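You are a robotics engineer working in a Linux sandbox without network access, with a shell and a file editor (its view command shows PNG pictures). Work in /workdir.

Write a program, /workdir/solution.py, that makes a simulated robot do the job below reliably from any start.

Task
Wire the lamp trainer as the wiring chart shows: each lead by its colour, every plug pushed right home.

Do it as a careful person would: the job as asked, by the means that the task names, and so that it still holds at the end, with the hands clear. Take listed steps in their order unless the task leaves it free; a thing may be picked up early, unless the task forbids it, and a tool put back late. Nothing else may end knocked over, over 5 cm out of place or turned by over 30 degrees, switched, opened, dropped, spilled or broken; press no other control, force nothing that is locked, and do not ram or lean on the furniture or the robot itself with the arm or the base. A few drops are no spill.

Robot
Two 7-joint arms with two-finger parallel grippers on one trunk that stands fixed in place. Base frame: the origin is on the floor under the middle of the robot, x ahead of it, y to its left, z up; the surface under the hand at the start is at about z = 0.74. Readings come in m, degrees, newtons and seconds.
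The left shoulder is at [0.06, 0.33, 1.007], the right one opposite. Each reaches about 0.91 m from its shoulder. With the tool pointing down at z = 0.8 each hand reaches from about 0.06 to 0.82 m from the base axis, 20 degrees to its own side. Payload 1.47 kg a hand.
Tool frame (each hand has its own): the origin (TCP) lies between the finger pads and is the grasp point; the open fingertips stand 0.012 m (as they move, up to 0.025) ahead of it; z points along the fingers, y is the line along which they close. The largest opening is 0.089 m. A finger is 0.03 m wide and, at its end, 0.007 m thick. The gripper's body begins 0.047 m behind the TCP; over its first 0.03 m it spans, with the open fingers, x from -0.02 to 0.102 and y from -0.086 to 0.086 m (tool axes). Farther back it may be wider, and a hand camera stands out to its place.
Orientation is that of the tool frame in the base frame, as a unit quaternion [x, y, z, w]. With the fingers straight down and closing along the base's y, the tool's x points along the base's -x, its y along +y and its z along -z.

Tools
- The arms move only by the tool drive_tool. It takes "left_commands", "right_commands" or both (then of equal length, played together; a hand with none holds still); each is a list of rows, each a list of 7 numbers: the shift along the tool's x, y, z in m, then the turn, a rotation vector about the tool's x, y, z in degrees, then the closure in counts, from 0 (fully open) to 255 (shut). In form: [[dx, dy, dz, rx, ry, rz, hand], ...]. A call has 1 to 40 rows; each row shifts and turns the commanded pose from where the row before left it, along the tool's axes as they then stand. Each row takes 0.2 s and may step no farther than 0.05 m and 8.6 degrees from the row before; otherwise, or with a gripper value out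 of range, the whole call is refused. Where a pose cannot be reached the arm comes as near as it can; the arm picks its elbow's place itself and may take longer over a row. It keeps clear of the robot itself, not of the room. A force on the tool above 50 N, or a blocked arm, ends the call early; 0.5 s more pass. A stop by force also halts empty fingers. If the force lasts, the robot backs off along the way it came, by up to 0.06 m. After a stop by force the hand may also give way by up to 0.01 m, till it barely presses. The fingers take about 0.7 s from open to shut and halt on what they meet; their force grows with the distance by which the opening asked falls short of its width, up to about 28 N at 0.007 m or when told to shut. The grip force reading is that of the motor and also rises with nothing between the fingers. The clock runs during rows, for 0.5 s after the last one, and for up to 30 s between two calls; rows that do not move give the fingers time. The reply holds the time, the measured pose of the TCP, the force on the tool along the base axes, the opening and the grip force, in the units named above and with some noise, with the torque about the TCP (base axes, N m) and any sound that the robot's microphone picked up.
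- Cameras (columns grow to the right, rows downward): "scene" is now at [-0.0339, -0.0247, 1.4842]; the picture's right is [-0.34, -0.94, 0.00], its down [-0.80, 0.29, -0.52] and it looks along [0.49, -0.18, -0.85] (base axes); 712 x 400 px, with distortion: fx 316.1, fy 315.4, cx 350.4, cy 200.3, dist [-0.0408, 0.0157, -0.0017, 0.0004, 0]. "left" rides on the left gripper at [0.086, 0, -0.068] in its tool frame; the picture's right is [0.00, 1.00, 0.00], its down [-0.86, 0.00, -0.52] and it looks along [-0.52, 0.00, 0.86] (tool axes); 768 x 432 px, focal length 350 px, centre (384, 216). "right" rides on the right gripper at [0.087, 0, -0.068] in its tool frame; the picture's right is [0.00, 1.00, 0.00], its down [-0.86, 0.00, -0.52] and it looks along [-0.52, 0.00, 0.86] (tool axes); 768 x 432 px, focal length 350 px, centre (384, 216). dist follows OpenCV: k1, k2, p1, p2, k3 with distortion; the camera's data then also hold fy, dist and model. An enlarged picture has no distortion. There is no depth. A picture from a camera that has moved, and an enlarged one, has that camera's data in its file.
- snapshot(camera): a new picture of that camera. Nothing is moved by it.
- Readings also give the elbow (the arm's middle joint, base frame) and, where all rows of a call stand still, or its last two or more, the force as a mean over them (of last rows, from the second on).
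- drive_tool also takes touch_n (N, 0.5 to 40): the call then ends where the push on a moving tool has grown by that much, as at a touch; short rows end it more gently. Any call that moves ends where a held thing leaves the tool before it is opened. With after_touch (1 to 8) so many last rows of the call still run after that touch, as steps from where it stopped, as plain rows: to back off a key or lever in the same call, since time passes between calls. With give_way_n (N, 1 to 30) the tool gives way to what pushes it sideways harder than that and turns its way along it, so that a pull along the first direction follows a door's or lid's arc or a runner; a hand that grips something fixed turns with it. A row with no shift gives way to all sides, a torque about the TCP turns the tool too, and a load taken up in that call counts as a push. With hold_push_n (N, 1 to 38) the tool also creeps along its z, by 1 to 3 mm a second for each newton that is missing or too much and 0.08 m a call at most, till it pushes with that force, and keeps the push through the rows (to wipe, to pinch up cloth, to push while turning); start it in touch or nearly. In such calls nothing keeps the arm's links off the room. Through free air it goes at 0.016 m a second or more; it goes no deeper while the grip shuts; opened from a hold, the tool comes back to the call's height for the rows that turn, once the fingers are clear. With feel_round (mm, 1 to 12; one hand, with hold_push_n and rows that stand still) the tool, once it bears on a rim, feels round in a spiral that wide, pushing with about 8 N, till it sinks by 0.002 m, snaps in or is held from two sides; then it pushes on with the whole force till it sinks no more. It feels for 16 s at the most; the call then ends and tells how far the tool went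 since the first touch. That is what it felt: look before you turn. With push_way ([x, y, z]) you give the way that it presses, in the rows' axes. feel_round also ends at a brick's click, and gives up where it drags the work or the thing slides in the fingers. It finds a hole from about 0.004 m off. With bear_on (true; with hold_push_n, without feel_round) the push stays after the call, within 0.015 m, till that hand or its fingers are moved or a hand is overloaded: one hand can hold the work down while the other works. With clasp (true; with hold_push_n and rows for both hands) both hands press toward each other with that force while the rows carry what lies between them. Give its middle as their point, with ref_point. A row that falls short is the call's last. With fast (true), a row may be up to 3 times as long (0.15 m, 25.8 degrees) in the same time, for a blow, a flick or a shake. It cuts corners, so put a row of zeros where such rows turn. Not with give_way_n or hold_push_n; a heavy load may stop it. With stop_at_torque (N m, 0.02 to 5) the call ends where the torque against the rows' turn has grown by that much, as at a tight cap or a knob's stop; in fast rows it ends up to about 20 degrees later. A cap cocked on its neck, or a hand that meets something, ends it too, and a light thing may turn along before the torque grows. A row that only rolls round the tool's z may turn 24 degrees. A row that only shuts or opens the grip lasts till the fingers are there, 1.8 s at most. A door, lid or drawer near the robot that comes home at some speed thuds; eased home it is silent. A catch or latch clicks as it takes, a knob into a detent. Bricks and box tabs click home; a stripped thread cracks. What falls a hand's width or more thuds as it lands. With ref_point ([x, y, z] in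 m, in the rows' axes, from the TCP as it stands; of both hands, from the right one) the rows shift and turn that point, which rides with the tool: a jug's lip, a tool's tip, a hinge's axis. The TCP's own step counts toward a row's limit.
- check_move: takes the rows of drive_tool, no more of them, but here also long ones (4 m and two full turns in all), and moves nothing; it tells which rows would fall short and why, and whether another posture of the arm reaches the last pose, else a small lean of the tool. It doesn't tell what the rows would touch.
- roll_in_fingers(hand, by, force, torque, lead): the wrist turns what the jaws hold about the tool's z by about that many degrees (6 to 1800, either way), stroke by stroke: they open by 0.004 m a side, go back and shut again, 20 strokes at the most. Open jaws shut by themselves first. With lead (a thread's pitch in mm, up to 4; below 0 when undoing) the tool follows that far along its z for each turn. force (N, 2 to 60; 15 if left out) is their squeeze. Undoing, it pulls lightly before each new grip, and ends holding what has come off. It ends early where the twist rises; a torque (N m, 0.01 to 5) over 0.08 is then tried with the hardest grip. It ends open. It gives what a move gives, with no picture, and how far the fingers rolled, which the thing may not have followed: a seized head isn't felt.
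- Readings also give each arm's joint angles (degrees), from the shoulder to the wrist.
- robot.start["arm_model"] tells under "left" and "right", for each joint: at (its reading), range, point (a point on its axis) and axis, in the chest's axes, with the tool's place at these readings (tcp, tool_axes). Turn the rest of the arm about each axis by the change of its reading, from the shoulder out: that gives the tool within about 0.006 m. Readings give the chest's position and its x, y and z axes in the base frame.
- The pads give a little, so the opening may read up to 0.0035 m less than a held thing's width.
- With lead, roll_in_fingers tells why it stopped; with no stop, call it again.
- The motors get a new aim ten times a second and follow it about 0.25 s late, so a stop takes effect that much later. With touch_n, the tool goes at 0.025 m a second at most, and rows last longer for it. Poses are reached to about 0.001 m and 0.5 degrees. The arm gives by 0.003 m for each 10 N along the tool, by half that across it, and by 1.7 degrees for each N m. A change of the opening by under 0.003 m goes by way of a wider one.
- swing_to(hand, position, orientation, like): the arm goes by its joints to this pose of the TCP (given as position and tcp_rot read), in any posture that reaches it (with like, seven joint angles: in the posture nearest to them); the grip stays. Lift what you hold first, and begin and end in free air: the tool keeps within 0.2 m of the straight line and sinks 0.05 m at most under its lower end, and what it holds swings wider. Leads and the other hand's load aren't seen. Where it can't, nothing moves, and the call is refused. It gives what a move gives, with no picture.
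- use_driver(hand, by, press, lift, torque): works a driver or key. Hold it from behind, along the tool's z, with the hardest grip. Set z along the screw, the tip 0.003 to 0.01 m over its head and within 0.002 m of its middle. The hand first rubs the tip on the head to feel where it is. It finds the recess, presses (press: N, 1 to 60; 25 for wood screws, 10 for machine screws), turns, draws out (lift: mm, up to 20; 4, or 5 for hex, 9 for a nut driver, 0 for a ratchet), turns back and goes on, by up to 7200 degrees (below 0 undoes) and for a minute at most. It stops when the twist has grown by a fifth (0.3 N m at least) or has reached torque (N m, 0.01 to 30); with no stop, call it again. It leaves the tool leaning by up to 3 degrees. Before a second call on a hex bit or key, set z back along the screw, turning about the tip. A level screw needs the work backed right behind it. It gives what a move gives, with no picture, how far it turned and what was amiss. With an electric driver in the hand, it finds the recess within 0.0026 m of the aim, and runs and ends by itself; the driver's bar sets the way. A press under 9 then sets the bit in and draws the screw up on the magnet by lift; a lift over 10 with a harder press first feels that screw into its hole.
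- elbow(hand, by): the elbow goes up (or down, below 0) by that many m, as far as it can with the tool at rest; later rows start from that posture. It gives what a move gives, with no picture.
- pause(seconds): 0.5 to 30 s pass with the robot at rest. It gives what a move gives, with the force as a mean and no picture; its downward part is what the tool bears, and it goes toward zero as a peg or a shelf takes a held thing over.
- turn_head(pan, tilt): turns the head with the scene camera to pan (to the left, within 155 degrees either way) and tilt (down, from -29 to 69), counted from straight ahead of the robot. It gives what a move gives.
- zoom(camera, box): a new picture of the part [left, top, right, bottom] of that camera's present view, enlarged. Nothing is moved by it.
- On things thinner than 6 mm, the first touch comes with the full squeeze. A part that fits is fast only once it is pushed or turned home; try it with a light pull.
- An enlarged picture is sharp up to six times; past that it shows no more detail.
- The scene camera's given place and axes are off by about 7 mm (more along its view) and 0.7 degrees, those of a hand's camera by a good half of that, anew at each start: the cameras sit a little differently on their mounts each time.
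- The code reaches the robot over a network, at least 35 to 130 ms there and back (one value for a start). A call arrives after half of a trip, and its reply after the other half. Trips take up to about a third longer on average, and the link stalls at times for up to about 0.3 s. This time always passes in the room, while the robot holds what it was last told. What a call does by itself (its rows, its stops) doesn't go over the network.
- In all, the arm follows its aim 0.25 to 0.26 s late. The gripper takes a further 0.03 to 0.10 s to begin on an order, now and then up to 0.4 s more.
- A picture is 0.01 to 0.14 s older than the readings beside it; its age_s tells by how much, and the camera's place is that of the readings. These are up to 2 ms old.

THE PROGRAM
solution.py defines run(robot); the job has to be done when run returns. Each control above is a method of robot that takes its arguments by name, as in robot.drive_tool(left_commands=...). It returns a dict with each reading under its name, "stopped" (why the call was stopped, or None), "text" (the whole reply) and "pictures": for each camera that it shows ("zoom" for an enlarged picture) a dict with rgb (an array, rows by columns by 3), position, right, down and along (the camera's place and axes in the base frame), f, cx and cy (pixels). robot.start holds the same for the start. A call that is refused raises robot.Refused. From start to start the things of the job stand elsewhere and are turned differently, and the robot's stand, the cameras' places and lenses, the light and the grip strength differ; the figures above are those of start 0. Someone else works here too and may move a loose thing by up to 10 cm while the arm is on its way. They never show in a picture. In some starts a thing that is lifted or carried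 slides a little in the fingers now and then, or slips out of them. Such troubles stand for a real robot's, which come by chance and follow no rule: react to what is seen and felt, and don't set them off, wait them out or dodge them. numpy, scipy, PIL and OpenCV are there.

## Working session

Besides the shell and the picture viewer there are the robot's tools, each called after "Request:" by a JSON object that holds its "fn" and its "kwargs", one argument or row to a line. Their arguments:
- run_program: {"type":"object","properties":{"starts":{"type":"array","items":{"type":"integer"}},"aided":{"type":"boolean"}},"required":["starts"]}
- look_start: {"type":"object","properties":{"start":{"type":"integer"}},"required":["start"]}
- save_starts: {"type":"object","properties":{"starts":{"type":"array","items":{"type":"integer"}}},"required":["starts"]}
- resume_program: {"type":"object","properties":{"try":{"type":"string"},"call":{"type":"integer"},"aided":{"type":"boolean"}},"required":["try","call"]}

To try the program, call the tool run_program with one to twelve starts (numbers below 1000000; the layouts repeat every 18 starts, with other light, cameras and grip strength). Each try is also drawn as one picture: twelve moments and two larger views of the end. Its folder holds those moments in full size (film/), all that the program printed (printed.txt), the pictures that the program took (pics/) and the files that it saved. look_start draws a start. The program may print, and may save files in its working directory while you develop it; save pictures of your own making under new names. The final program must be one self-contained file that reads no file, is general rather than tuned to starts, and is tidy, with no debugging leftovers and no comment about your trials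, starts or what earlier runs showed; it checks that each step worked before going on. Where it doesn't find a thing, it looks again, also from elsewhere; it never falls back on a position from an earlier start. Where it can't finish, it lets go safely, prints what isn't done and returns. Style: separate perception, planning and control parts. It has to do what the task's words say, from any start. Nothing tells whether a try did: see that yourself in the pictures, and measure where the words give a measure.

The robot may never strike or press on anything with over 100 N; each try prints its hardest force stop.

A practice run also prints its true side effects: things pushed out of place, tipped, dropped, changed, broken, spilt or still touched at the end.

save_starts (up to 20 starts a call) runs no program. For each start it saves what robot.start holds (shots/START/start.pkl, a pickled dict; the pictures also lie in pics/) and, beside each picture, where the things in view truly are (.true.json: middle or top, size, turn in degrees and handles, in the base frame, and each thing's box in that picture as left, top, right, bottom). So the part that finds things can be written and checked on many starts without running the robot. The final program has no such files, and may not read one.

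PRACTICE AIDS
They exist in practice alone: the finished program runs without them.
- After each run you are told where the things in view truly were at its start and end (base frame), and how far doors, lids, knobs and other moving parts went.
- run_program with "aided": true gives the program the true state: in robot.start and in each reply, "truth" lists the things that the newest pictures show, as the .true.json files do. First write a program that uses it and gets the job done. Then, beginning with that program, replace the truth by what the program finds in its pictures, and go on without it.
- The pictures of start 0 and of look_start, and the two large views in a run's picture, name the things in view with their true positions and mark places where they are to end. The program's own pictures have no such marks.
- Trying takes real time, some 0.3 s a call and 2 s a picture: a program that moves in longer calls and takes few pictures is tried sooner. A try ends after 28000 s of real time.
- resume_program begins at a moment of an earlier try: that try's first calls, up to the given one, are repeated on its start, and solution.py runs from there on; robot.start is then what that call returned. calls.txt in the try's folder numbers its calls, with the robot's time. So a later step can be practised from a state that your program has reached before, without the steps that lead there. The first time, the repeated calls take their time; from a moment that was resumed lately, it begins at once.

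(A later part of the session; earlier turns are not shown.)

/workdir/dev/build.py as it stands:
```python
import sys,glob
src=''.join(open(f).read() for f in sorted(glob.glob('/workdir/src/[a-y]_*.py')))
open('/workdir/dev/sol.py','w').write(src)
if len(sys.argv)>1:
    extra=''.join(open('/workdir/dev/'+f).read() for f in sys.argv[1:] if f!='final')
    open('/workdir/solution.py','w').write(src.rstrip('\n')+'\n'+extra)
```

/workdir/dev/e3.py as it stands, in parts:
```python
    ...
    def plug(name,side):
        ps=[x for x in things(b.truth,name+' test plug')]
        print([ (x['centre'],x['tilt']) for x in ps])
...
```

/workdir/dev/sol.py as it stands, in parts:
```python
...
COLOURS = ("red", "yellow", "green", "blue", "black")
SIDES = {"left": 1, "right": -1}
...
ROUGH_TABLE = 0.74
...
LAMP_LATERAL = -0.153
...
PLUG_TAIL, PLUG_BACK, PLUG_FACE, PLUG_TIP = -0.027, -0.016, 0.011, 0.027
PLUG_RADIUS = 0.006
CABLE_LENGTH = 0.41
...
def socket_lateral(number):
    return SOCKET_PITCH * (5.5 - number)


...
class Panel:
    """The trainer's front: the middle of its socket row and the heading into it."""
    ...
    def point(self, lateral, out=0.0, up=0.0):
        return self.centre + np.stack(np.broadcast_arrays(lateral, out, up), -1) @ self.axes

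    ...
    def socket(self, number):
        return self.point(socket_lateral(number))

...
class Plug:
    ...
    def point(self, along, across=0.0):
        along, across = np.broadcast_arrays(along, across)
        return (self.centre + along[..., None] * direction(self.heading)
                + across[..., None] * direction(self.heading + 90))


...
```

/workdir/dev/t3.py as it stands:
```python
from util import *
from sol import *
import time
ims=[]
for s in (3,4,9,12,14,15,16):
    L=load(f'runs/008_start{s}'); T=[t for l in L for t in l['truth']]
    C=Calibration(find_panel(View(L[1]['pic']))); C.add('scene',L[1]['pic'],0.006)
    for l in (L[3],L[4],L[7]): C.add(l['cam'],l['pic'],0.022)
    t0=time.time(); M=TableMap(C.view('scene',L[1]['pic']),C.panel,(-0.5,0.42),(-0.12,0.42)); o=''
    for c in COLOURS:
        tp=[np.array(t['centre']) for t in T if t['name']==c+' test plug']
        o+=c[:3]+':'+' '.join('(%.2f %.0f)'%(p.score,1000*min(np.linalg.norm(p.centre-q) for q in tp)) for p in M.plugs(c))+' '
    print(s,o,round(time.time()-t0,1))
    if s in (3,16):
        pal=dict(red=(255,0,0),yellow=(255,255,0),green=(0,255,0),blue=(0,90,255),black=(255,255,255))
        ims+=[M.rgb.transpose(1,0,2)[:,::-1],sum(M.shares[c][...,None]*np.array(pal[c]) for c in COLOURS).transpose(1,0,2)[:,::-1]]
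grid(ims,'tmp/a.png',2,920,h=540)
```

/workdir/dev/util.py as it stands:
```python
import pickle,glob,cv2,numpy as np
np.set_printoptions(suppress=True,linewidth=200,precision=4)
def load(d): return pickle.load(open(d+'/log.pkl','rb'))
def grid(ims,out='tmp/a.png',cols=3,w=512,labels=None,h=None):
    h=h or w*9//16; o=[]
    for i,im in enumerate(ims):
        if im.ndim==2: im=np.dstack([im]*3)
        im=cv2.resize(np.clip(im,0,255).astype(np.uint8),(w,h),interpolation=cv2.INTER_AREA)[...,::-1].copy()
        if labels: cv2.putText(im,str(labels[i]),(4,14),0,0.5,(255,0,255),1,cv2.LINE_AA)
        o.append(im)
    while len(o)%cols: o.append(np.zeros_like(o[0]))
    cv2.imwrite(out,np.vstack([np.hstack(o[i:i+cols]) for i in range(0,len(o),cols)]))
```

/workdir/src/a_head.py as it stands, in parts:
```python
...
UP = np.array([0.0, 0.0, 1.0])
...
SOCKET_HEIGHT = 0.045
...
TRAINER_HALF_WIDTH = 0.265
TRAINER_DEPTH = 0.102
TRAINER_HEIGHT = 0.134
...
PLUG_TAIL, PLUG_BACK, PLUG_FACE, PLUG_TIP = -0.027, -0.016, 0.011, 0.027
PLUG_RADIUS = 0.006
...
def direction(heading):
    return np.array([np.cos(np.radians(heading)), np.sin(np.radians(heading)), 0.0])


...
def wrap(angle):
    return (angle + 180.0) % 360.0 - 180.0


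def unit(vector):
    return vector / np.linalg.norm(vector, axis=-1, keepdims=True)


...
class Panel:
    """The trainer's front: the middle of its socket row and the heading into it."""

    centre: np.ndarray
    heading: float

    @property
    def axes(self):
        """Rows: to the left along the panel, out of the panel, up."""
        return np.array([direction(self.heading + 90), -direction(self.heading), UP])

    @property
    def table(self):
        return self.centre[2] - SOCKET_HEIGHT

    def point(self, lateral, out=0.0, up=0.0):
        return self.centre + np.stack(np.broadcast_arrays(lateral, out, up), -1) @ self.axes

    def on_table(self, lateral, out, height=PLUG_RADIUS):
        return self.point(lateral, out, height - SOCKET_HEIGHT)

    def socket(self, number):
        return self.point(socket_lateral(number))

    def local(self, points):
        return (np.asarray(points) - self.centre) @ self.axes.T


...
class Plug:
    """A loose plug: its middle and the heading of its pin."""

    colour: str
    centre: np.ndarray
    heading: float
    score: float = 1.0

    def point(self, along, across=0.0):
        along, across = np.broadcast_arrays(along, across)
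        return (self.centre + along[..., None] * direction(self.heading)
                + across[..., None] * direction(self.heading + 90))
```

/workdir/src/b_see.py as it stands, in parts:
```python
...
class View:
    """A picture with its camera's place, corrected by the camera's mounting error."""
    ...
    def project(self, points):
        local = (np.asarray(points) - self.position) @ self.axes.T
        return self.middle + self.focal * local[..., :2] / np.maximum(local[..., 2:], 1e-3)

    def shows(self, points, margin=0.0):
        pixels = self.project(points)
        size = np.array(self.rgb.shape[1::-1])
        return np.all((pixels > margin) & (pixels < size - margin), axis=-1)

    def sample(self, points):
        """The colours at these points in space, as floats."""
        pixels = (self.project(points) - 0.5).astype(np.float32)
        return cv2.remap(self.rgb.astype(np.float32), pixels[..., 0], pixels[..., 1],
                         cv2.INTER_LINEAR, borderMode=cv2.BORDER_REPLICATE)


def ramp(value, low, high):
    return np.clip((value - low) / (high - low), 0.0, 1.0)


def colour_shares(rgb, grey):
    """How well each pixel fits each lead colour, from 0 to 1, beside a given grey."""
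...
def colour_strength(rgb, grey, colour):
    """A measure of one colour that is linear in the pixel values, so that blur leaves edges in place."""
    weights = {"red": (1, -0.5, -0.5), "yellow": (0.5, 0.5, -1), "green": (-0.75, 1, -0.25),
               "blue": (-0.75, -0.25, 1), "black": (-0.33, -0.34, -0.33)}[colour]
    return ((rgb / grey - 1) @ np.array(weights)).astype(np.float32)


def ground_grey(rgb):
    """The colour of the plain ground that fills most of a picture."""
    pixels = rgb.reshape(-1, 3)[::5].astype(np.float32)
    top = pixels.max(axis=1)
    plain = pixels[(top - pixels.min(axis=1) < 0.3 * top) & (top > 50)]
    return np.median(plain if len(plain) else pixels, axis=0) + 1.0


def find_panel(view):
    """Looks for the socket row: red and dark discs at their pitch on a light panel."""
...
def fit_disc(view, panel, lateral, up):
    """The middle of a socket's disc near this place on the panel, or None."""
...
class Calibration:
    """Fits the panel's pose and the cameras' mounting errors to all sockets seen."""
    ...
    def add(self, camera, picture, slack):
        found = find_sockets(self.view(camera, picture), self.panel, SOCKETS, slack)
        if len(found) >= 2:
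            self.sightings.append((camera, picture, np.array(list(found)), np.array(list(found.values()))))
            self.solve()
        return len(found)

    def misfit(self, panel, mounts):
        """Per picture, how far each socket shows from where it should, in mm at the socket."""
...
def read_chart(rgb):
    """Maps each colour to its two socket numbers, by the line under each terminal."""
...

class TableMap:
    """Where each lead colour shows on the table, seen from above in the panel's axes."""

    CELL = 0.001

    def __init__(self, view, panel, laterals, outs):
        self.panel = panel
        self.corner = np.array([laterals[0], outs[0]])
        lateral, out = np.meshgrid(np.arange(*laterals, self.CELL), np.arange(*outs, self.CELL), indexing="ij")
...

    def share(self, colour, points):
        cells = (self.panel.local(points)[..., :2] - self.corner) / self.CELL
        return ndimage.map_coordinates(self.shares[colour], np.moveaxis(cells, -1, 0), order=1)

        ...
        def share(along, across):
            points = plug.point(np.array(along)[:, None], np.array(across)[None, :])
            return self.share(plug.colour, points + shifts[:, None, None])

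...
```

View /workdir/tmp/a.png

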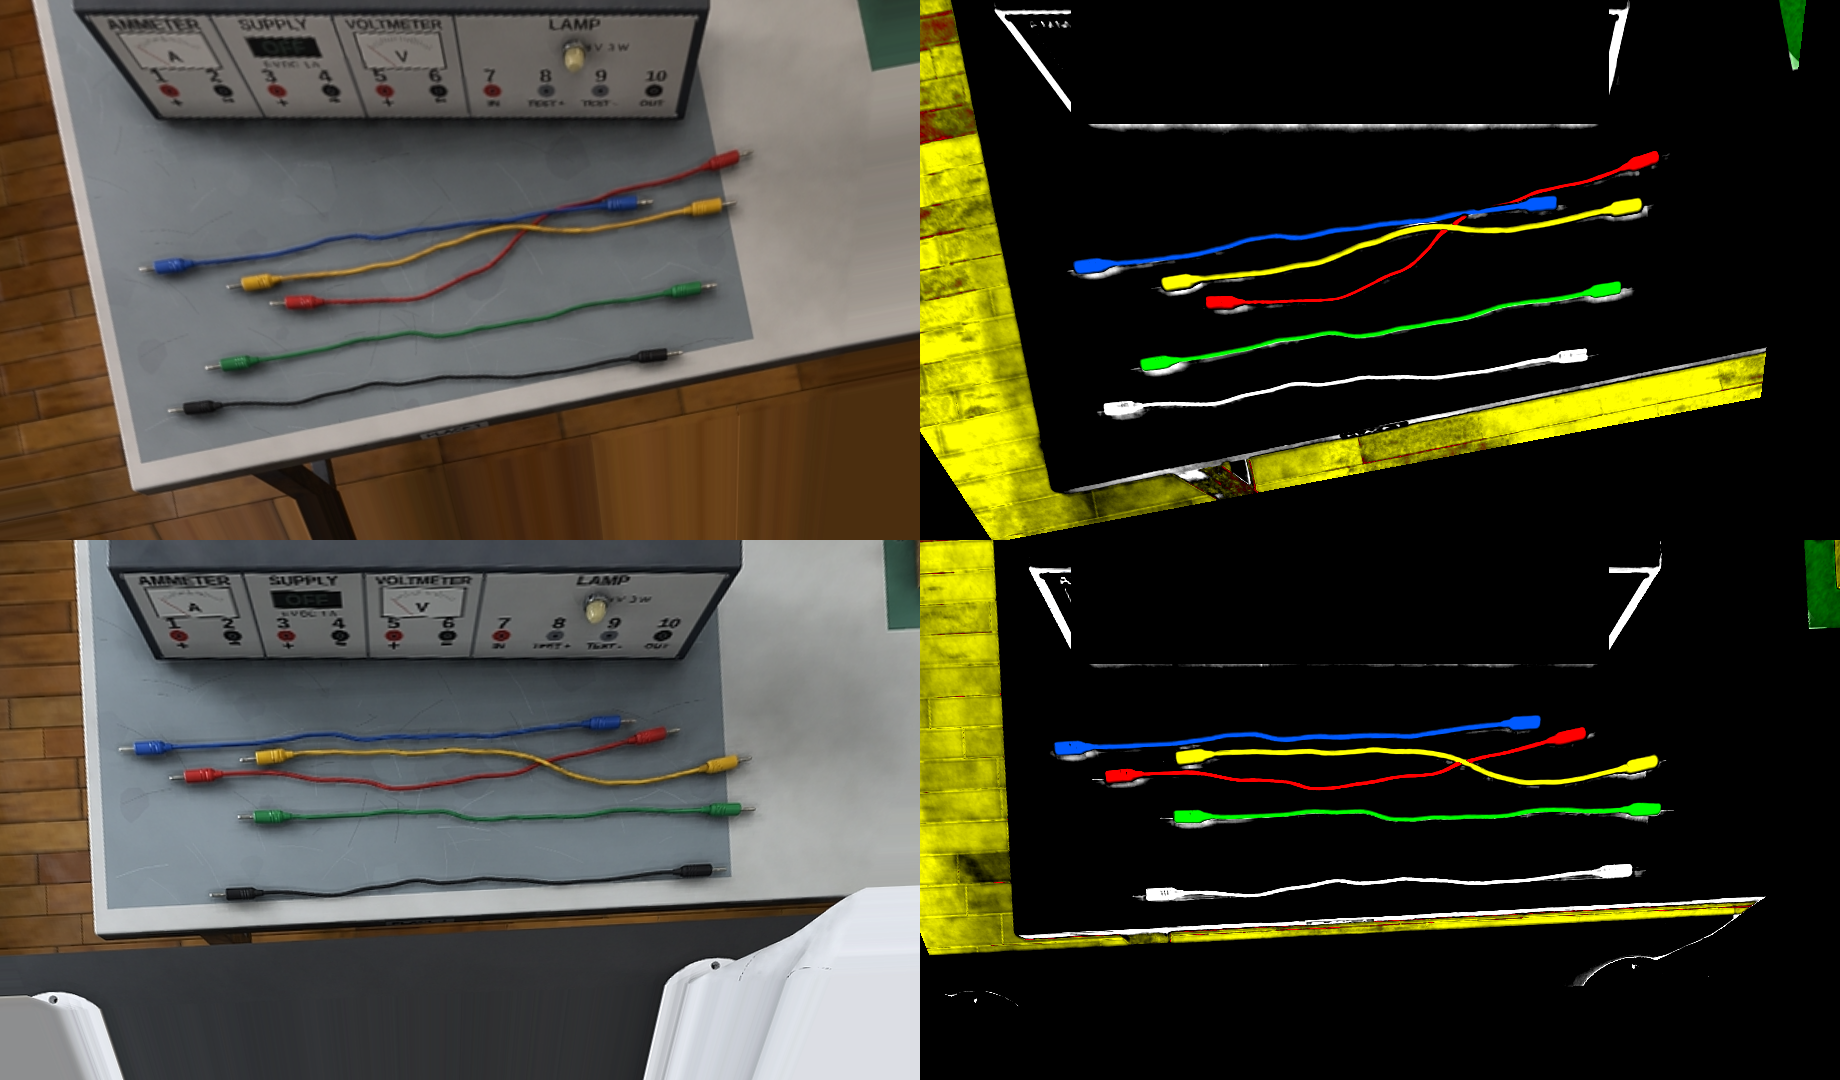

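```bash
cd /workdir && ./py - <<'E'
s=open('src/b_see.py').read()
a=s.index('class TableMap'); b=s.index('    def share(self')
s=s[:a]+'''def hidden_by_trainer(view, panel, points):
    low = np.array([-TRAINER_HALF_WIDTH - 0.005, -TRAINER_DEPTH - 0.005, -SOCKET_HEIGHT])
    high = np.array([TRAINER_HALF_WIDTH + 0.005, 0.007, TRAINER_HEIGHT - SOCKET_HEIGHT + 0.003])
    eye = panel.local(view.position)
    rays = panel.local(points) - eye + 1e-9
    near, far = np.sort([(low - eye) / rays, (high - eye) / rays], axis=0)
    return near.max(axis=-1) < np.minimum(far.min(axis=-1), 1.0)


def round_kernel(size):
    return cv2.getStructuringElement(cv2.MORPH_ELLIPSE, (size, size))


class TableMap:
    """Where each lead colour shows on the table, seen from above in the panel's axes."""

    CELL = 0.001

    def __init__(self, view, panel, laterals, outs):
        self.panel = panel
        self.corner = np.array([laterals[0], outs[0]])
        lateral, out = np.meshgrid(np.arange(*laterals, self.CELL), np.arange(*outs, self.CELL), indexing="ij")
        points = panel.on_table(lateral, out)
        self.rgb = view.sample(points)
        seen = view.shows(points) & ~hidden_by_trainer(view, panel, points)
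        grey = ground_grey(self.rgb[seen] if seen.any() else self.rgb)
        self.top = self.table_top(self.rgb / grey, seen)
        light = cv2.medianBlur(np.clip(self.rgb.mean(axis=2), 0, 255).astype(np.uint8), 45) / grey.mean()
        grey = grey * np.clip(light, 0.6, 1.25)[..., None]
        self.shares = {}
        for colour, fit in colour_shares(self.rgb, grey).items():
            strength = colour_strength(self.rgb, grey, colour)
            peak = cv2.dilate(cv2.blur(strength * (fit > 0.5), (3, 3)), np.ones((9, 9), np.uint8))
            low, high = (0.55, 0.8) if colour == "black" else (0.3, 0.65)
            self.shares[colour] = np.minimum(fit, ramp(strength / np.maximum(peak, 0.2), low, high)) * self.top
        self.drop_shadows()

    @staticmethod
    def table_top(tint, seen):
        """The largest plain, light area, with the leads that lie on it."""
        top = tint.max(axis=2)
        plain = (seen & (top > 0.45) & (top - tint.min(axis=2) < 0.36 * top)).astype(np.uint8)
        plain = cv2.morphologyEx(plain, cv2.MORPH_OPEN, round_kernel(5))
        labels, count = ndimage.label(cv2.morphologyEx(plain, cv2.MORPH_CLOSE, round_kernel(33)))
        if count == 0:
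            return seen
        return ndimage.binary_fill_holes(labels == 1 + np.argmax(np.bincount(labels.ravel())[1:])) & seen

    def drop_shadows(self):
        """The dark seam along a coloured lead is its shadow, not the black lead."""
        coloured = sum(share for colour, share in self.shares.items() if colour != "black") > 0.5
        bodies = cv2.morphologyEx(coloured.astype(np.uint8), cv2.MORPH_OPEN, round_kernel(9))
        seams = cv2.dilate(bodies, round_kernel(15)) | cv2.dilate(coloured.astype(np.uint8), round_kernel(5))
        self.shares["black"] = self.shares["black"] * (1 - 0.7 * seams.astype(np.float32))

'''+s[b:]
s+='''
def plug_outline(view, centre, axis):
    """Pixels on the outline of a plug's body, and the outward normals there."""
    toward = view.position - centre
    front = unit(toward - axis * (toward @ axis))
    side = np.cross(axis, front)
    alongs = np.linspace(PLUG_BACK + 0.002, PLUG_FACE - 0.002, 10)[:, None]
    angles = np.radians(np.linspace(-60, 60, 12))[:, None]
    front = front if toward @ axis < PLUG_FACE else -front
    points = np.r_[alongs * axis + PLUG_RADIUS * side, alongs * axis - PLUG_RADIUS * side,
                   PLUG_FACE * axis + PLUG_RADIUS * (np.cos(angles) * front + np.sin(angles) * side)]
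    tangents = np.r_[np.tile(axis, (20, 1)), np.cos(angles) * side - np.sin(angles) * front]
    pixels = view.project(centre + points)
    normals = unit(view.project(centre + points + 0.0001 * tangents) - pixels)[:, ::-1] * (1, -1)
    return pixels, normals * np.sign(np.sum(normals * (pixels - view.project(centre)), axis=1, keepdims=True))


def fit_outline(views, colour, place, spread):
    """Fits a plug to its edges in the pictures.

    place maps the unknowns to the plug's middle and axis; spread tells how far
    each may be from zero.  Gives the unknowns and the share of edges that fit.
    """
    images = [colour_strength(view.rgb, ground_grey(view.rgb), colour) for view in views]
    unknowns = np.zeros(len(spread))
    for reach in (0.004, 0.002, 0.001):
        edges = []
        for view, image in zip(views, images):
            centre, axis = place(unknowns)
            scale = view.focal / ((centre - view.position) @ view.axes[2])
            pixels, normals = plug_outline(view, centre, axis)
            steps = np.linspace(-reach, reach, 81) * scale
            tracks = pixels[:, None] + normals[:, None] * steps[:, None] - 0.5
            profiles = ndimage.map_coordinates(image, [tracks[..., 1], tracks[..., 0]], order=1, mode="nearest")
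            width = max(0.00025 * scale, 1.0) / (steps[1] - steps[0])
            fall = -ndimage.gaussian_filter1d(profiles, width, axis=1, order=1, mode="nearest") * width
            edges.append((view, pixels + normals * steps[np.argmax(fall, axis=1), None], normals,
                          (fall.max(axis=1) > 0.02) / scale))

        def misses(x):
            return np.concatenate([np.sum((plug_outline(view, *place(x))[0] - found) * normals, axis=1) * weights
                                   for view, found, normals, weights in edges])

        def residuals(x):
            errors = misses(x) / (0.15 * reach)
            return np.r_[errors / (1 + errors ** 2) ** 0.4, x / spread]

        unknowns = least_squares(residuals, unknowns, x_scale=spread).x
    seen = np.concatenate([weights > 0 for *_, weights in edges])
    return unknowns, float(np.mean(seen & (np.abs(misses(unknowns)) < 0.0005)))


def plug_axis(heading, pitch):
    return direction(heading) * np.cos(np.radians(pitch)) + UP * np.sin(np.radians(pitch))


def refine_plug(views, plug):
    """The plug's exact pose from close pictures, with the share of its outline that fits as score."""
    def place(x):
        return plug.centre + x[:3], plug_axis(plug.heading + x[3], plug.pitch + x[4])

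    x, score = fit_outline(views, plug.colour, place, np.array([0.005, 0.005, 0.002, 10.0, 3.0]))
    return Plug(plug.colour, plug.centre + x[:3], wrap(plug.heading + x[3]), plug.pitch + x[4], score)

'''
open('src/b_see.py','w').write(s)
s=open('src/a_head.py').read()
s=s.replace('''    heading: float
    score: float = 1.0''','''    heading: float
    pitch: float = 0.0
    score: float = 1.0''').replace('its middle and the heading of its pin.','its middle, and the heading and upward pitch of its pin.')
open('src/a_head.py','w').write(s)
E
cat >> dev/t3.py <<'E'
E
sed -i 's/^    if s in (3,16):/    for l in L:\n        if l["tag"].startswith("hover"):\n            c=l["tag"].split()[1]; v=C.view(l["cam"],l["pic"]); tp=min([np.array(t["centre"]) for t in T if t["name"]==c+" test plug"],key=lambda q:np.linalg.norm(q-v.position+[0,-0.09*SIDES[l["cam"]],0])); q=C.panel.local(tp)\n            m=TableMap(v,C.panel,(q[0]-.08,q[0]+.08),(q[1]-.08,q[1]+.08)); ps=m.plugs(c); r=ps and refine_plug([v],ps[0])\n            print("    ",c,[round(p.score,2) for p in ps],ps and ((ps[0].centre-tp)*1000).round(1),r and (((r.centre-tp)*1000).round(1),round(r.heading-ps[0].heading,1),round(r.pitch,1),round(r.score,2)))\n    if s in (3,16):/; s/for l in (L\[3\],L\[4\],L\[7\]): C.add/for l in L[3:8]+L[10:15]: C.add/' dev/t3.py; ./py dev/build.py && ./py dev/t3.py 2>&1 | sed 's/array//g; s/np.float64//g'
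```

```text
3 red:(1.00 2) (1.00 3) yel:(1.00 2) (1.00 3) (0.46 205) gre:(1.00 2) (0.99 3) blu:(1.00 3) (1.00 3) (0.53 32) bla:(0.99 1) (0.89 1) (0.46 33)  2.5
     black [0.97] [0.6 1.8 0.2] (([ 0.5,  0.5, -3.7]), (1.5), (-1.0), 1.0)
     blue [1.0] [0.9 1.8 0.2] (([ 0.8,  0.8, -3. ]), (-0.2), (-0.7), 1.0)
     red [1.0] [1.8 1.4 0.2] (([ 1.4,  0.4, -3.7]), (-0.1), (-2.4), 1.0)
     green [1.0] [2.6 1.4 0.2] (([ 2.1,  0.4, -3.9]), (-0.9), (-1.1), 1.0)
4 red:(1.00 1) (0.99 2) yel:(1.00 0) (1.00 1) gre:(1.00 0) (1.00 2) blu:(1.00 2) (1.00 2) (0.54 31) (0.51 31) bla:(0.97 3) (0.86 1)  2.1
     black [0.96] [-1.1 -3.1 -0.2] (([-0.5, -1.5, -3.7]), (-1.1), (-1.1), 1.0)
     blue [1.0] [ 0.  -1.  -0.2] (([ 0.1, -1.5, -3.3]), (1.0), (-1.2), 1.0)
     red [1.0] [-1.1 -1.2 -0.2] (([-0.9, -1. , -3.7]), (-1.1), (-2.6), 1.0)
     green [1.0] [-0.7 -0.  -0.2] (([-1. , -1.8, -4. ]), (-0.8), (-1.7), 1.0)
9 red:(1.00 2) (1.00 0) yel:(1.00 0) (1.00 1) (0.47 27) gre:(1.00 0) (0.98 1) blu:(1.00 1) (0.99 1) (0.47 34) (0.46 218) bla:(0.84 4) (0.83 3) (0.54 29)  1.8
     black [0.95] [ 0.2 -1.  -0.1] (([-0.6, -1.8, -3.4]), (-0.8), (-1.3), 1.0)
     blue [1.0] [ 0.5  0.  -0.1] (([ 0.1, -1.2, -3.9]), (0.5), (-0.8), 1.0)
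     red [1.0] [-0.9 -0.  -0.1] (([-1. , -0.2, -2.5]), (0.2), (-1.6), 1.0)
     green [1.0] [-0.8 -0.  -0.1] (([-1.5, -0.2, -4.3]), (-1.8), (-1.6), 1.0)
12 red:(1.00 2) (1.00 2) yel:(1.00 2) (1.00 2) (0.47 28) (0.46 149) gre:(1.00 2) (0.99 2) blu:(1.00 2) (1.00 2) (0.55 30) bla:(0.92 3) (0.83 3)  2.2
     black [0.97] [ 2.3 -0.2 -0.4] (([ 1.2, -0.4, -3.7]), (2.5), (0.7), 1.0)
     blue [1.0] [ 2.5 -0.2 -0.4] (([ 2. , -0.3, -4.2]), (0.4), (-0.8), 1.0)
     red [1.0] [ 0.5 -2.1 -0.4] (([ 0.7, -1.9, -3.7]), (0.5), (-1.7), 1.0)
     green [1.0] [ 0.5 -1.1 -0.4] (([ 0.2, -1.7, -4.5]), (-2.6), (-1.4), 1.0)
14 red:(1.00 2) (1.00 3) (0.46 222) yel:(1.00 2) (1.00 2) (0.51 30) (0.50 30) gre:(1.00 2) (0.99 2) (0.52 30) blu:(1.00 1) (1.00 3) (0.51 29) bla:(0.98 2) (0.94 2)  2.2
     black [0.95] [ 0.7 -0.9 -1.4] (([ 1.5, -1.5, -5. ]), (0.4), (-0.6), 1.0)
     blue [0.98] [ 0.7 -0.2 -1.4] (([ 0.4, -0.8, -5.4]), (-0.1), (-1.3), 1.0)
     red [1.0] [ 1.7 -1.8 -1.4] (([ 1.4, -1.3, -4.7]), (-0.7), (-2.1), 1.0)
     green [1.0] [ 1.4 -1.5 -1.4] (([ 1.3, -1.9, -5.5]), (-1.4), (-1.6), 1.0)
15 red:(1.00 1) (0.98 1) yel:(1.00 1) (1.00 1) gre:(1.00 1) (0.96 1) blu:(1.00 1) (1.00 2) (0.54 29) (0.46 87) bla:(1.00 1) (0.82 2)  2.7
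     black [0.96] [-0.8 -4.2 -0.5] (([-0.5, -1.8, -3.8]), (-1.6), (-1.0), 1.0)
     blue [1.0] [-0.7 -1.9 -0.5] (([-0.7, -1.9, -4. ]), (-0.1), (-0.5), 1.0)
     red [1.0] [-1.4 -0.8 -0.5] (([-1.4, -1.2, -4.8]), (1.8), (-2.3), 1.0)
     green [1.0] [-2.   0.4 -0.5] (([-2.2, -0.5, -4.5]), (-0.0), (-1.7), 1.0)
16 red:(1.00 0) (0.98 2) yel:(1.00 1) (1.00 2) (0.45 198) gre:(1.00 2) (1.00 1) blu:(1.00 0) (1.00 0) (0.46 31) bla:(0.95 1) (0.91 5)  3.2
     black [0.97] [ 0.6 -3.1  0.2] (([-0.3, -1.9, -2.1]), (4.2), (-1.5), 1.0)
     blue [1.0] [-0.4 -0.1  0.2] (([-0.3, -0.4, -3.8]), (0.7), (-1.4), 1.0)
     red [1.0] [-1.2 -1.7  0.2] (([-1.4, -2.1, -3.3]), (1.2), (-1.9), 1.0)
     green [1.0] [-0.7 -0.9  0.2] (([-1.2, -2.1, -4. ]), (-0.7), (-2.1), 1.0)
```

```bash
cd /workdir && sed -i 's/^PLUG_RADIUS = 0.006$/PLUG_RADIUS = 0.006\nBODY_RADIUS = 0.00575/' src/a_head.py && ./py - <<'E'
s=open('src/b_see.py').read()
a=s.index('def plug_outline'); b=s.index('def fit_outline')
s=s[:a]+s[a:b].replace('PLUG_RADIUS','BODY_RADIUS')+s[b:]
s=s.replace('np.array([0.005, 0.005, 0.002, 10.0, 3.0])','np.array([0.005, 0.005, 0.0003, 10.0, 0.5])')
open('src/b_see.py','w').write(s)
E
cat > src/c_plan.py <<'E'

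# -------------------------------------------------------------------- planning

FINGER_REACH = 0.0254       # from the TCP to the fingertips, near shut
FINGER_HALF_WIDTH = 0.015
FINGER_THICKNESS = 0.007
FIRM_TILT = 12.0            # keeps the gripper's body off the panel with the plug level
STICK_OUT = 0.005           # of the plug's face beyond the fingers
CARRY_HEIGHT = 0.085        # of a carried plug over the table


@dataclass(frozen=True)
class Pose:
    """A hand's pose.  With tilt the fingers point along the heading; with roll the hand leans to its right."""

    position: np.ndarray
    heading: float
    tilt: float = 0.0
    roll: float = 0.0

    DOWN = np.diag([-1.0, 1.0, -1.0])

    @property
    def rotation(self):
        return Rotation.from_euler("ZXY", [self.heading, self.roll, -self.tilt], degrees=True).as_matrix() @ self.DOWN

    @classmethod
    def from_reading(cls, position, quaternion, near_heading):
        turn = Rotation.from_matrix(Rotation.from_quat(quaternion).as_matrix() @ cls.DOWN)
        heading, roll, tilt = turn.as_euler("ZXY", degrees=True)
        return cls(np.array(position, float), near_heading + wrap(heading - near_heading), -tilt, roll)

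    def shifted(self, shift):
        return replace(self, position=self.position + shift)

    def at_height(self, z):
        return replace(self, position=np.r_[self.position[:2], z])

    def to_base(self, points):
        return self.position + np.asarray(points) @ self.rotation.T

    def to_tool(self, points):
        return (np.asarray(points) - self.position) @ self.rotation

    def blend(self, other, share):
        mine, theirs = (np.r_[pose.position, pose.heading, pose.tilt, pose.roll] for pose in (self, other))
        mixed = mine + share * (theirs - mine)
        return Pose(mixed[:3], *mixed[3:])

    def steps_to(self, other, stride, turn):
        angle = abs(other.heading - self.heading) + np.hypot(other.tilt - self.tilt, other.roll - self.roll)
        count = int(max(np.linalg.norm(other.position - self.position) / stride, angle / turn)) + 1
        return [self.blend(other, (index + 1) / count) for index in range(count)]


@dataclass(frozen=True)
class Hold:
    """How a plug sits in the fingers: its face in the tool frame, and the tilt at which it is level."""

    face: np.ndarray
    tilt: float

    @property
    def axis(self):
        return np.array([-np.cos(np.radians(self.tilt)), 0.0, np.sin(np.radians(self.tilt))])

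    def pose_for(self, face, heading, roll=0.0, pitch=0.0):
        """The hand's pose that puts the plug's face there."""
        pose = Pose(np.zeros(3), heading, self.tilt + pitch, roll)
        return pose.shifted(face - pose.to_base(self.face))


@dataclass(frozen=True)
class Grasp:
    pose: Pose
    opening: float


def hand_heading(side, heading):
    """The heading as this hand gets to it: by turning outward from straight ahead."""
    sign = SIDES[side]
    return sign * ((sign * heading + 50.0) % 360.0 - 50.0)


def park_pose(side):
    return Pose(np.array([0.33, 0.40 * SIDES[side], 1.05]), 40.0 * SIDES[side])


def gripper_points(opening):
    """Points all over the outside of the gripper and its camera, in the tool frame."""
    half = opening / 2
    sections = [(FINGER_REACH, -0.015, 0.015, half + FINGER_THICKNESS), (0.003, -0.015, 0.015, half + 0.016),
                (-0.02, -0.02, 0.02, half + 0.034), (-0.04, -0.02, 0.02, half + 0.051),
                (-0.075, -0.02, 0.02, half + 0.051), (-0.1, -0.02, 0.02, 0.052), (-0.12, -0.02, 0.02, 0.052),
                (-0.085, -0.038, 0.038, 0.015), (-0.12, -0.038, 0.038, 0.015),
                (-0.047, 0.05, 0.102, 0.03), (-0.09, 0.05, 0.105, 0.03)]
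    return np.array([(x, y, z) for z, back, front, width in sections
                     for x in np.linspace(back, front, 3) for y in np.linspace(-width, width, 5)])


def clearance(panel, plugged, pose, opening):
    """The gripper's distance from the trainer, its lamp and the plugs in it."""
    points = panel.local(pose.to_base(gripper_points(opening)))
    boxes = [((0.0, 0.002 - TRAINER_DEPTH / 2, TRAINER_HEIGHT / 2 - SOCKET_HEIGHT),
              (TRAINER_HALF_WIDTH, TRAINER_DEPTH / 2, TRAINER_HEIGHT / 2)),
             ((LAMP_LATERAL, 0.008, 0.05), (0.01, 0.009, 0.01))]
    boxes += [((socket_lateral(number), 0.022, 0.0), (0.01, 0.022, 0.012)) for number in plugged]
    return min(np.linalg.norm(np.maximum(np.abs(points - middle) - half, 0), axis=1).min() for middle, half in boxes)


def on_table(pose, opening, table):
    """The pose raised or lowered till the fingertips are just clear of the table."""
    return pose.shifted(UP * (table + 0.001 - pose.to_base(gripper_points(opening))[:, 2].min()))


def firm_grasp(side, plug, table, opening):
    """The grasp for plugging in: along the plug, with its face just ahead of the fingers."""
    pose = Pose(np.zeros(3), hand_heading(side, plug.heading), FIRM_TILT)
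    corner = pose.to_base([-FINGER_HALF_WIDTH, 0.0, FINGER_REACH])
    return Grasp(on_table(pose.shifted(plug.point(PLUG_FACE - STICK_OUT) - corner), opening, table), opening)


def slant_grasps(side, plug, table):
    """Grasps that do for moving a plug, the most natural first."""
    options = itertools.product((0, 180), (0, -20, 20, -35, 35), (0, 15, 30), (0, -8, 8))
    for back, skew, tilt, roll in sorted(options, key=lambda o: o[0] / 12 + abs(o[1]) + 0.3 * o[2] + 1.5 * abs(o[3])):
        opening = 0.024 + 0.0003 * abs(skew)
        pose = Pose(np.zeros(3), hand_heading(side, plug.heading + back + skew), tilt, roll)
        pinch = pose.to_base([FINGER_HALF_WIDTH * min(tilt / 45, 1.0), 0.0, FINGER_REACH - 0.002])
        yield Grasp(on_table(pose.shifted(plug.point(-0.003) - pinch), opening, table), opening)


def socket_roll(side, number):
    """Leans the hand away from the lamp."""
    beside = socket_lateral(number) - LAMP_LATERAL
    return -18.0 * np.sign(beside) if abs(beside) < 0.04 else 0.0


def socket_pose(panel, hold, side, number, out, up=0.0):
    """The hand's pose with the plug's face this far in front of a socket."""
    return hold.pose_for(panel.point(socket_lateral(number), out, up), panel.heading, socket_roll(side, number))


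def carry_path(panel, hold, side, start, number):
    """From the grasp up, round and down to a stand-off in front of the socket."""
    lifted = start.shifted(UP * (CARRY_HEIGHT - PLUG_RADIUS))
    lateral, out, _ = panel.local(lifted.position)
    turning = lifted.shifted(panel.axes[1] * max(0.0, 0.1 - out))
    rise = CARRY_HEIGHT - SOCKET_HEIGHT
    return [lifted, turning, socket_pose(panel, hold, side, number, 0.06, rise),
            socket_pose(panel, hold, side, number, 0.034, rise), socket_pose(panel, hold, side, number, 0.034)]


def draw_out_path(panel, hold, side, start, number, landing, pitch):
    """Draws a lead out from under the others till it hangs free, then lays it from the landing to the socket."""
    sign = SIDES[side]
    lifted = start.shifted(UP * 0.05)
    lateral, out, _ = panel.local(lifted.position)
    outside = sign * max(sign * lateral + 0.04, 0.3)
    hanging = CABLE_LENGTH + 0.115

    def pose(place, height, turn, pitch):
        return hold.pose_for(panel.on_table(*place, height), panel.heading + turn, pitch=pitch)

    goal = np.array([socket_lateral(number), 0.07])
    path = [lifted, hold.pose_for(panel.on_table(outside, max(out, 0.1), 0.16), start.heading, pitch=10.0),
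            pose((outside, 0.14), hanging, 30.0 * sign, pitch), pose(landing, hanging, 0.0, pitch)]
    for angle in np.radians([5.0, 25.0, 45.0, 65.0]):
        path.append(pose(landing + (goal - landing) * np.sin(angle) ** 1.3,
                         0.04 + (CABLE_LENGTH + 0.02) * np.cos(angle), 0.0, pitch * np.cos(angle)))
    return path + carry_path(panel, hold, side, start, number)[2:]


def calibration_poses(panel, side):
    """Poses that show the socket row to a hand's camera from different sides."""
    sign = SIDES[side]
    for lateral, turn, tilt, roll, out, up in ((0.0, 0, 25, 0, 0.17, 0.10), (0.03, 40, 8, 0, 0.13, 0.08),
                                               (0.0, 10, -10, -18, 0.11, 0.10), (-0.03, -30, 15, 15, 0.12, 0.07),
                                               (0.05, 0, 12, 0, 0.07, 0.045)):
        heading = panel.heading + sign * turn
        yield Pose(panel.point(sign * lateral, 0.0, up) - out * direction(heading), heading, tilt, sign * roll)

E
cat > src/d_ctl.py <<'E'

# --------------------------------------------------------------------- control

SHUT = 255
PARK_JOINTS = (35.0, -48.0, -25.0, 135.0, -18.0, 87.0, -125.0)
HAND_CAMERA = np.array([0.0865, 0.0, -0.068])


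class Setback(Exception):
    """A step did not work; the job goes on from a new look at the table."""


def grip_counts(opening):
    return int(np.clip(round(245 - opening / 0.000392), 0, SHUT))


class Arm:
    """Moves one hand through poses and keeps its latest readings."""

    def __init__(self, robot, side):
        self.robot, self.side = robot, side
        self.reply = robot.start
        self.grip = 0
        self.aim = park_pose(side)
        self.aim = self.pose

    def reading(self, name):
        return self.reply[f"{self.side}_{name}"]

    @property
    def pose(self):
        return Pose.from_reading(self.reading("position"), self.reading("tcp_rot"), self.aim.heading)

    @property
    def force(self):
        return np.array(self.reply.get(f"{self.side}_mean force", self.reading("force")), float)

    def rows(self, path, stride, turn):
        rows, before = [], self.aim
        for goal in path:
            for pose in before.steps_to(goal, stride, turn):
                twist = Rotation.from_matrix(before.rotation.T @ pose.rotation).as_rotvec(degrees=True)
                rows.append([*map(float, before.to_tool(pose.position)), *map(float, twist), self.grip])
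                before = pose
        return rows

    def still(self, count):
        return [[0.0] * 6 + [self.grip]] * count

    def drive(self, rows, **options):
        for first in range(0, len(rows), 40):
            self.reply = self.robot.drive_tool(**{f"{self.side}_commands": rows[first:first + 40]}, **options)
            if self.reply["stopped"]:
                break
        return self.reply["stopped"]

    def follow(self, path, stride=0.04, rest=0, **options):
        """Goes through the poses; tells whether the hand got to the last one."""
        stopped = self.drive(self.rows(path, stride, 8.4) + self.still(rest), **options)
        self.aim = path[-1]
        turn = Rotation.from_matrix(self.pose.rotation.T @ self.aim.rotation).magnitude()
        arrived = not stopped and np.linalg.norm(self.pose.position - self.aim.position) < 0.008 and turn < 0.05
        if not arrived:
            self.aim = self.pose
        return arrived

    def move(self, *path, **options):
        if not self.follow(path, **options):
            raise Setback(f"the {self.side} hand was held up: {self.reply['stopped'] or 'out of reach'}")

    def place(self, pose, tolerance=0.0006):
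        """Goes to a pose close by and trims what error is left."""
        self.move(pose, stride=0.012, rest=3)
        for _ in range(3):
            error = pose.position - self.pose.position
            if np.abs(error).max() <= tolerance:
                break
            self.move(self.aim.shifted(np.where(np.abs(error) > tolerance, error, 0.0)), rest=2)

    def can_follow(self, path):
        text = self.robot.check_move(**{f"{self.side}_commands": self.rows(path, 0.4, 50.0)})["text"]
        return "fall short" not in text

    def set_grip(self, counts):
        self.grip = counts
        self.drive(self.still(2))

    def push(self, way, force, feel):
        """Presses along a way given in the tool's axes, feeling round for a hole."""
        self.drive(self.still(3), hold_push_n=force, push_way=[float(part) for part in way], feel_round=feel)
        self.aim = self.pose

    def park(self):
        """Goes up and aside, out of the head camera's view, and into the usual posture."""
        goal = park_pose(self.side)
        if np.linalg.norm(self.pose.position - goal.position) > 0.01:
            self.follow([self.aim.at_height(max(self.aim.position[2], 0.93)), goal], stride=0.049)
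        joints = np.array(self.reading("joint angles"))
        if np.abs(joints - PARK_JOINTS).max() > 25 or np.linalg.norm(self.pose.position - goal.position) > 0.01:
            try:
                self.reply = self.robot.swing_to(hand=self.side, position=goal.position.tolist(), like=list(PARK_JOINTS),
                                                 orientation=Rotation.from_matrix(goal.rotation).as_quat().tolist())
                self.aim = goal
                self.aim = self.pose
            except self.robot.Refused:
                pass


class Eyes:
    """Takes pictures of given places."""

    def __init__(self, robot):
        self.robot = robot
        self.scene = robot.start["pictures"]["scene"]

    def turn_head(self, pan, tilt):
        self.robot.turn_head(pan=pan, tilt=tilt)
        self.scene = self.snapshot("scene")

    def snapshot(self, camera):
        return self.robot.snapshot(camera=camera)["pictures"][camera]

    def zoom(self, camera, view, points):
        """An enlarged picture of the part of the view that holds these points."""
        size = np.array(view.rgb.shape[1::-1], float)
        pixels = np.clip(view.project(points).reshape(-1, 2), 0, size)
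        span = size * np.clip(np.max(np.ptp(pixels, axis=0) / size), 1 / 6, 0.995)
        corner = np.clip((pixels.min(axis=0) + pixels.max(axis=0) - span) / 2, 0.1, size - span - 0.1)
        return self.robot.zoom(camera=camera, box=[*map(float, corner), *map(float, corner + span)])["pictures"]["zoom"]

    def scene_zoom(self, points):
        return self.zoom("scene", View(self.scene), points)

    def hand_zoom(self, arm, points):
        pose = arm.pose
        axes = np.array([[0, 1, 0], [-0.856, 0, -0.517], [-0.517, 0, 0.856]]) @ pose.rotation.T
        picture = {**self.robot.start["pictures"][arm.side], **dict(zip(("right", "down", "along"), axes)),
                   "position": pose.to_base(HAND_CAMERA)}
        return self.zoom(arm.side, View(picture), points)


def box_corners(middle, half):
    return middle + half * np.array(list(itertools.product((-1, 1), repeat=3)))

E
cat > src/e_job.py <<'E'

class Job:
    """Carries the work out, one plug at a time, looking before and after each step."""

    def __init__(self, robot):
        self.robot = robot
        self.arms = {side: Arm(robot, side) for side in SIDES}
        self.eyes = Eyes(robot)
        self.calibration = None
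        self.wiring = None
        self.plugged = {}

    @property
    def panel(self):
        return self.calibration.panel

    def note(self, *a):
        print(*a)

    def prepare(self):
        for arm in self.arms.values():
            arm.grip = grip_counts(0.026)
            arm.park()
        self.eyes.turn_head(0.0, 50.0)
        picture = self.eyes.scene_zoom(box_corners(np.array([0.5, 0.0, ROUGH_TABLE + 0.05]), [0.18, 0.42, 0.05]))
        self.calibration = Calibration(find_panel(View(picture)))
        self.calibration.add("scene", self.eyes.scene_zoom(self.panel.point([[-0.28], [0.28]], 0.0, [-0.05, 0.05])), 0.008)
        self.wiring = read_chart(self.eyes.scene_zoom(self.panel.point([[-0.35], [0.35]], -0.25, [0.0, 0.3]))["rgb"])
        for side, arm in self.arms.items():
            for index in range(5):
                arm.move(list(calibration_poses(self.panel, side))[index], stride=0.049, rest=3)
                self.calibration.add(side, self.eyes.snapshot(side), 0.008 if index else 0.022)
            arm.park()
        e = np.concatenate(self.calibration.misfit(self.panel, self.calibration.mounts))
        self.note('cal', len(e), np.sqrt(np.mean(e ** 2)).round(3), self.panel, self.wiring)

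    def survey(self):
        laterals, outs = (-0.5, 0.42), (-0.12, 0.42)
        picture = self.eyes.scene_zoom(self.panel.on_table([[-0.46], [0.38]], [-0.08, 0.34]))
        table = TableMap(self.calibration.view("scene", picture), self.panel, laterals, outs)
        return table, {colour: table.plugs(colour)[:2 - sum(c == colour for c in self.plugged.values())] for colour in COLOURS}

    def look_at(self, arm, plug, half):
        view = self.calibration.view(arm.side, self.eyes.hand_zoom(arm, box_corners(plug.centre, [half, half, 0.0])))
        lateral, out, _ = self.panel.local(plug.centre)
        table = TableMap(view, self.panel, (lateral - 0.08, lateral + 0.08), (out - 0.08, out + 0.08))
        near = [other for other in table.plugs(plug.colour) if np.linalg.norm(other.centre - plug.centre) < 0.03]
        if not near:
            raise Setback(f"the {plug.colour} plug is no longer where it was")
        return refine_plug([view], near[0])

    def pick(self, arm, plug, choose):
        grasp = choose(plug)
        arm.grip = grip_counts(grasp.opening)
        arm.move(grasp.pose.shifted(UP * 0.14), grasp.pose.shifted(UP * 0.06), stride=0.049, rest=3)
        plug = self.look_at(arm, plug, 0.04)
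        grasp = choose(plug)
        arm.move(grasp.pose.shifted(UP * 0.03), stride=0.02)
        ok = arm.follow([grasp.pose], touch_n=5, rest=2)
        self.note('down', plug.colour, round(plug.score, 2), ok, arm.reply['stopped'], (1000 * (arm.pose.position - grasp.pose.position)).round(1), arm.force)
        self.eyes.hand_zoom(arm, box_corners(plug.centre, [0.02, 0.02, 0.0]))
        face = arm.pose.to_tool(plug.point(PLUG_FACE))
        arm.set_grip(SHUT)
        if not 0.008 < arm.reading("width") < 0.0145:
            raise Setback(f"the grip on the {plug.colour} plug reads {arm.reading('width')}")
        return Hold(face * (1, 0, 1), arm.pose.tilt)

    def plug_in(self, arm, plug, number, landing=None):
        hold = self.pick(arm, plug, lambda p: firm_grasp(arm.side, p, self.panel.table, 0.026))
        self.hold = hold
        around = lambda: box_corners(arm.pose.to_base(hold.face), 0.02)
        self.eyes.hand_zoom(arm, around())
        if landing is None:
            path = carry_path(self.panel, hold, arm.side, arm.aim, number)
        else:
            for pitch in (30.0, 45.0, 15.0, 60.0):
                path = draw_out_path(self.panel, hold, arm.side, arm.aim, number, landing, pitch)
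                ok = arm.can_follow(path)
                self.note('draw', pitch, ok)
                if ok:
                    break
        arm.move(*path[:-1], stride=0.03)
        arm.place(path[-1])
        view = self.calibration.view(arm.side, self.eyes.hand_zoom(arm, np.r_[around(), box_corners(self.panel.socket(number), 0.012)]))
        m = fit_disc(view, self.panel, socket_lateral(number), 0.0)
        self.note('disc', None if m is None else (1000 * (m - (socket_lateral(number), 0))).round(1), 'w', arm.reading('width'))
        arm.place(socket_pose(self.panel, hold, arm.side, number, 0.021))
        self.eyes.hand_zoom(arm, np.r_[around(), box_corners(self.panel.socket(number), 0.012)])
        where = lambda: (1000 * (self.panel.local(arm.pose.to_base(hold.face)) - (socket_lateral(number), 0, 0))).round(1)
        before, t0 = where(), arm.reply['clock']
        arm.push(hold.axis, 15.0, 5.0)
        self.note('push', number, before, where(), arm.force, round(arm.reply['clock'] - t0, 1), arm.reply['stopped'], self.extra(arm.reply))
        self.eyes.hand_zoom(arm, around())
        if where()[1] > 4:
            raise Setback("not home")
        if number == 6:
            for i in range(5):
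                arm.follow([arm.aim.shifted(self.panel.axes[1] * 0.001)], rest=2)
                self.note('  pull', where(), arm.force, self.extra(arm.reply))
            arm.push(hold.axis, 15.0, 5.0)
            self.note('push', where(), arm.force, self.extra(arm.reply))
        arm.set_grip(grip_counts(0.024))
        self.plugged[number] = plug.colour
        arm.move(arm.aim.shifted(arm.aim.rotation @ [0, 0, -0.05]))

    def extra(self, r):
        return [l[:150] for l in r['text'].split('\n') if not l.startswith(('clock', 'left_', 'right_', 'chest', 'head pan')) and 'allow' not in l]

    def shift(self, arm, plug):
        def choose(p):
            for grasp in slant_grasps(arm.side, p, self.panel.table):
                if clearance(self.panel, self.plugged, grasp.pose, grasp.opening) > 0.004:
                    return grasp
            raise Setback("no grasp")
        self.note('shift', plug.colour, self.panel.local(plug.centre).round(3), choose(plug))
        self.pick(arm, plug, choose)
        out = self.panel.local(plug.centre)[1]
        goal = arm.aim.shifted(self.panel.axes[1] * max(0.085 - out, 0.03))
        arm.move(arm.aim.shifted(UP * 0.012), goal.shifted(UP * 0.012), goal.shifted(UP * 0.002), stride=0.015)
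        arm.set_grip(grip_counts(0.024))
        arm.move(arm.aim.shifted(UP * 0.04))

    def work(self):
        self.prepare()
        steps = [(c, 'left') for c in ('green', 'blue', 'black', 'yellow')] + [(c, 'right') for c in ('yellow', 'blue', 'green', 'black')] + [('red', None), ('red', None)]
        tries = 0
        while steps and tries < 18:
            tries += 1
            table, plugs = self.survey()
            colour, side = steps[0]
            if not plugs[colour]:
                self.note('missing', colour)
                steps.pop(0)
                continue
            landing = None
            lat = lambda p: self.panel.local(p.centre)[0]
            if side is None and colour not in self.plugged.values():
                plug = max(plugs[colour], key=lambda p: abs(lat(p) + 0.026))
                side = 'left' if lat(plug) > 0 else 'right'
                landing = np.array([(0.23 if side == 'left' else 0.127) - 0.36, 0.22])
            else:
                side = side or ('left' if 3 in self.plugged else 'right')
                plug = max(plugs[colour], key=lambda p: SIDES[side] * lat(p))
            arm, number = self.arms[side], self.wiring[colour][side == 'right']
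            grasp = firm_grasp(side, plug, self.panel.table, 0.026)
            self.note('--', colour, side, number, self.panel.local(plug.centre)[:2].round(3), round(plug.heading), round(plug.score, 2), 't', arm.reply['clock'])
            try:
                if clearance(self.panel, self.plugged, grasp.pose, grasp.opening) < 0.004:
                    self.shift(arm, plug)
                elif not arm.can_follow([grasp.pose.shifted(UP * 0.14), grasp.pose]):
                    self.note('unreachable')
                    steps.insert(min(len(steps) - 3, 6), steps.pop(0))
                else:
                    self.plug_in(arm, plug, number, landing)
                    steps.pop(0)
            except Setback as trouble:
                self.note('SETBACK', trouble)
                arm.follow([arm.aim.shifted(self.panel.axes[1] * 0.03)])
                arm.set_grip(grip_counts(0.03))
            arm.park()
        self.survey()


def run(robot):
    Job(robot).work()
E
cat > dev/rec.py <<'E'


import pickle, traceback, sys, os
np.set_printoptions(suppress=True, linewidth=200, precision=4)
_run = run
class Rec:
    def __init__(s, robot):
        s.r = robot; s.start = robot.start; s.Refused = robot.Refused; s.log = []; s.job = None
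    def __getattr__(s, name):
        def call(**kw):
            r = getattr(s.r, name)(**kw)
            f = sys._getframe(1); who = []
            while f and len(who) < 7:
                who.append(f.f_code.co_name)
                if isinstance(f.f_locals.get('self'), Job): s.job = f.f_locals['self']
                f = f.f_back
            e = {k: v for k, v in r.items() if k != 'pictures'}
            e.update(name=name, kw=kw, who=who, n=len(s.log) + 1,
                     pictures={c: {k: v for k, v in p.items() if k != 'rgb'} for c, p in r.get('pictures', {}).items()})
            j = s.job
            if j is not None and j.calibration is not None:
                e['cal'] = (j.panel.centre, j.panel.heading, dict(j.calibration.mounts)); e['plugged'] = dict(j.plugged)
                h = getattr(j, 'hold', None)
                if h is not None: e['hold'] = (h.face, h.tilt)
            s.log.append(e)
            return r
        return call
def run(robot):
    rec = Rec(robot); out = open('notes.txt', 'w'); import builtins
    def pr(*a, **k):
        builtins.print('[%d]' % len(rec.log), *a, file=out, flush=True)
        t = ' '.join(map(str, a))
        if t[:1].isupper(): builtins.print('[%d]' % len(rec.log), t[:160])
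    globals()['print'] = pr
    try: _run(rec)
    except Exception: traceback.print_exc(file=out); builtins.print(traceback.format_exc()[-600:])
    finally:
        pickle.dump(rec.log, open('log.pkl', 'wb')); out.close()
E
./py dev/build.py rec.py && ./py - <<'E'
from sol import *
P=Panel(np.array([.5,0,.785]),0.)
for d in (.07,.066,.06,.05,.045,.04,.036,.03):
    p=Plug('red',P.on_table(.2,d),90.)
    g=firm_grasp('left',p,.74,.026)
    ok=[g for g in slant_grasps('left',p,.74) if clearance(P,{},g.pose,g.opening)>.004]
    print(d,round(clearance(P,{},g.pose,.026),4),ok[:1])
h=Hold(g.pose.to_tool(p.point(PLUG_FACE)),12.);print(h,grip_counts(.0256),grip_counts(.0366))
for k in (7,8,9): print(clearance(P,{6:1,10:1},socket_pose(P,h,'right',k,0.0015),.024))
print(Pose.from_reading([0,0,0],Rotation.from_matrix(Pose(np.zeros(3),200,12,-18).rotation).as_quat(),100))
E
```

```text
0.07 0.004 [Grasp(pose=Pose(position=array([0.43  , 0.197 , 0.7664]), heading=90.0, tilt=0, roll=0), opening=0.024)]
0.066 0.0 [Grasp(pose=Pose(position=array([0.43074335, 0.197     , 0.7687971 ]), heading=90.0, tilt=0, roll=-8), opening=0.024)]
0.06 0.0 [Grasp(pose=Pose(position=array([0.43674335, 0.197     , 0.7687971 ]), heading=90.0, tilt=0, roll=-8), opening=0.024)]
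0.05 0.0 []
0.045 0.0 []
0.04 0.0 []
0.036 0.0 []
0.03 0.0 []
Hold(face=array([-1.96334783e-02,  4.15553774e-18,  2.76498701e-02]), tilt=12.0) 180 152
0.004500000000000004
0.0
0.0
Pose(position=array([0., 0., 0.]), heading=np.float64(200.0), tilt=np.float64(11.999999999999991), roll=np.float64(-18.0))
```

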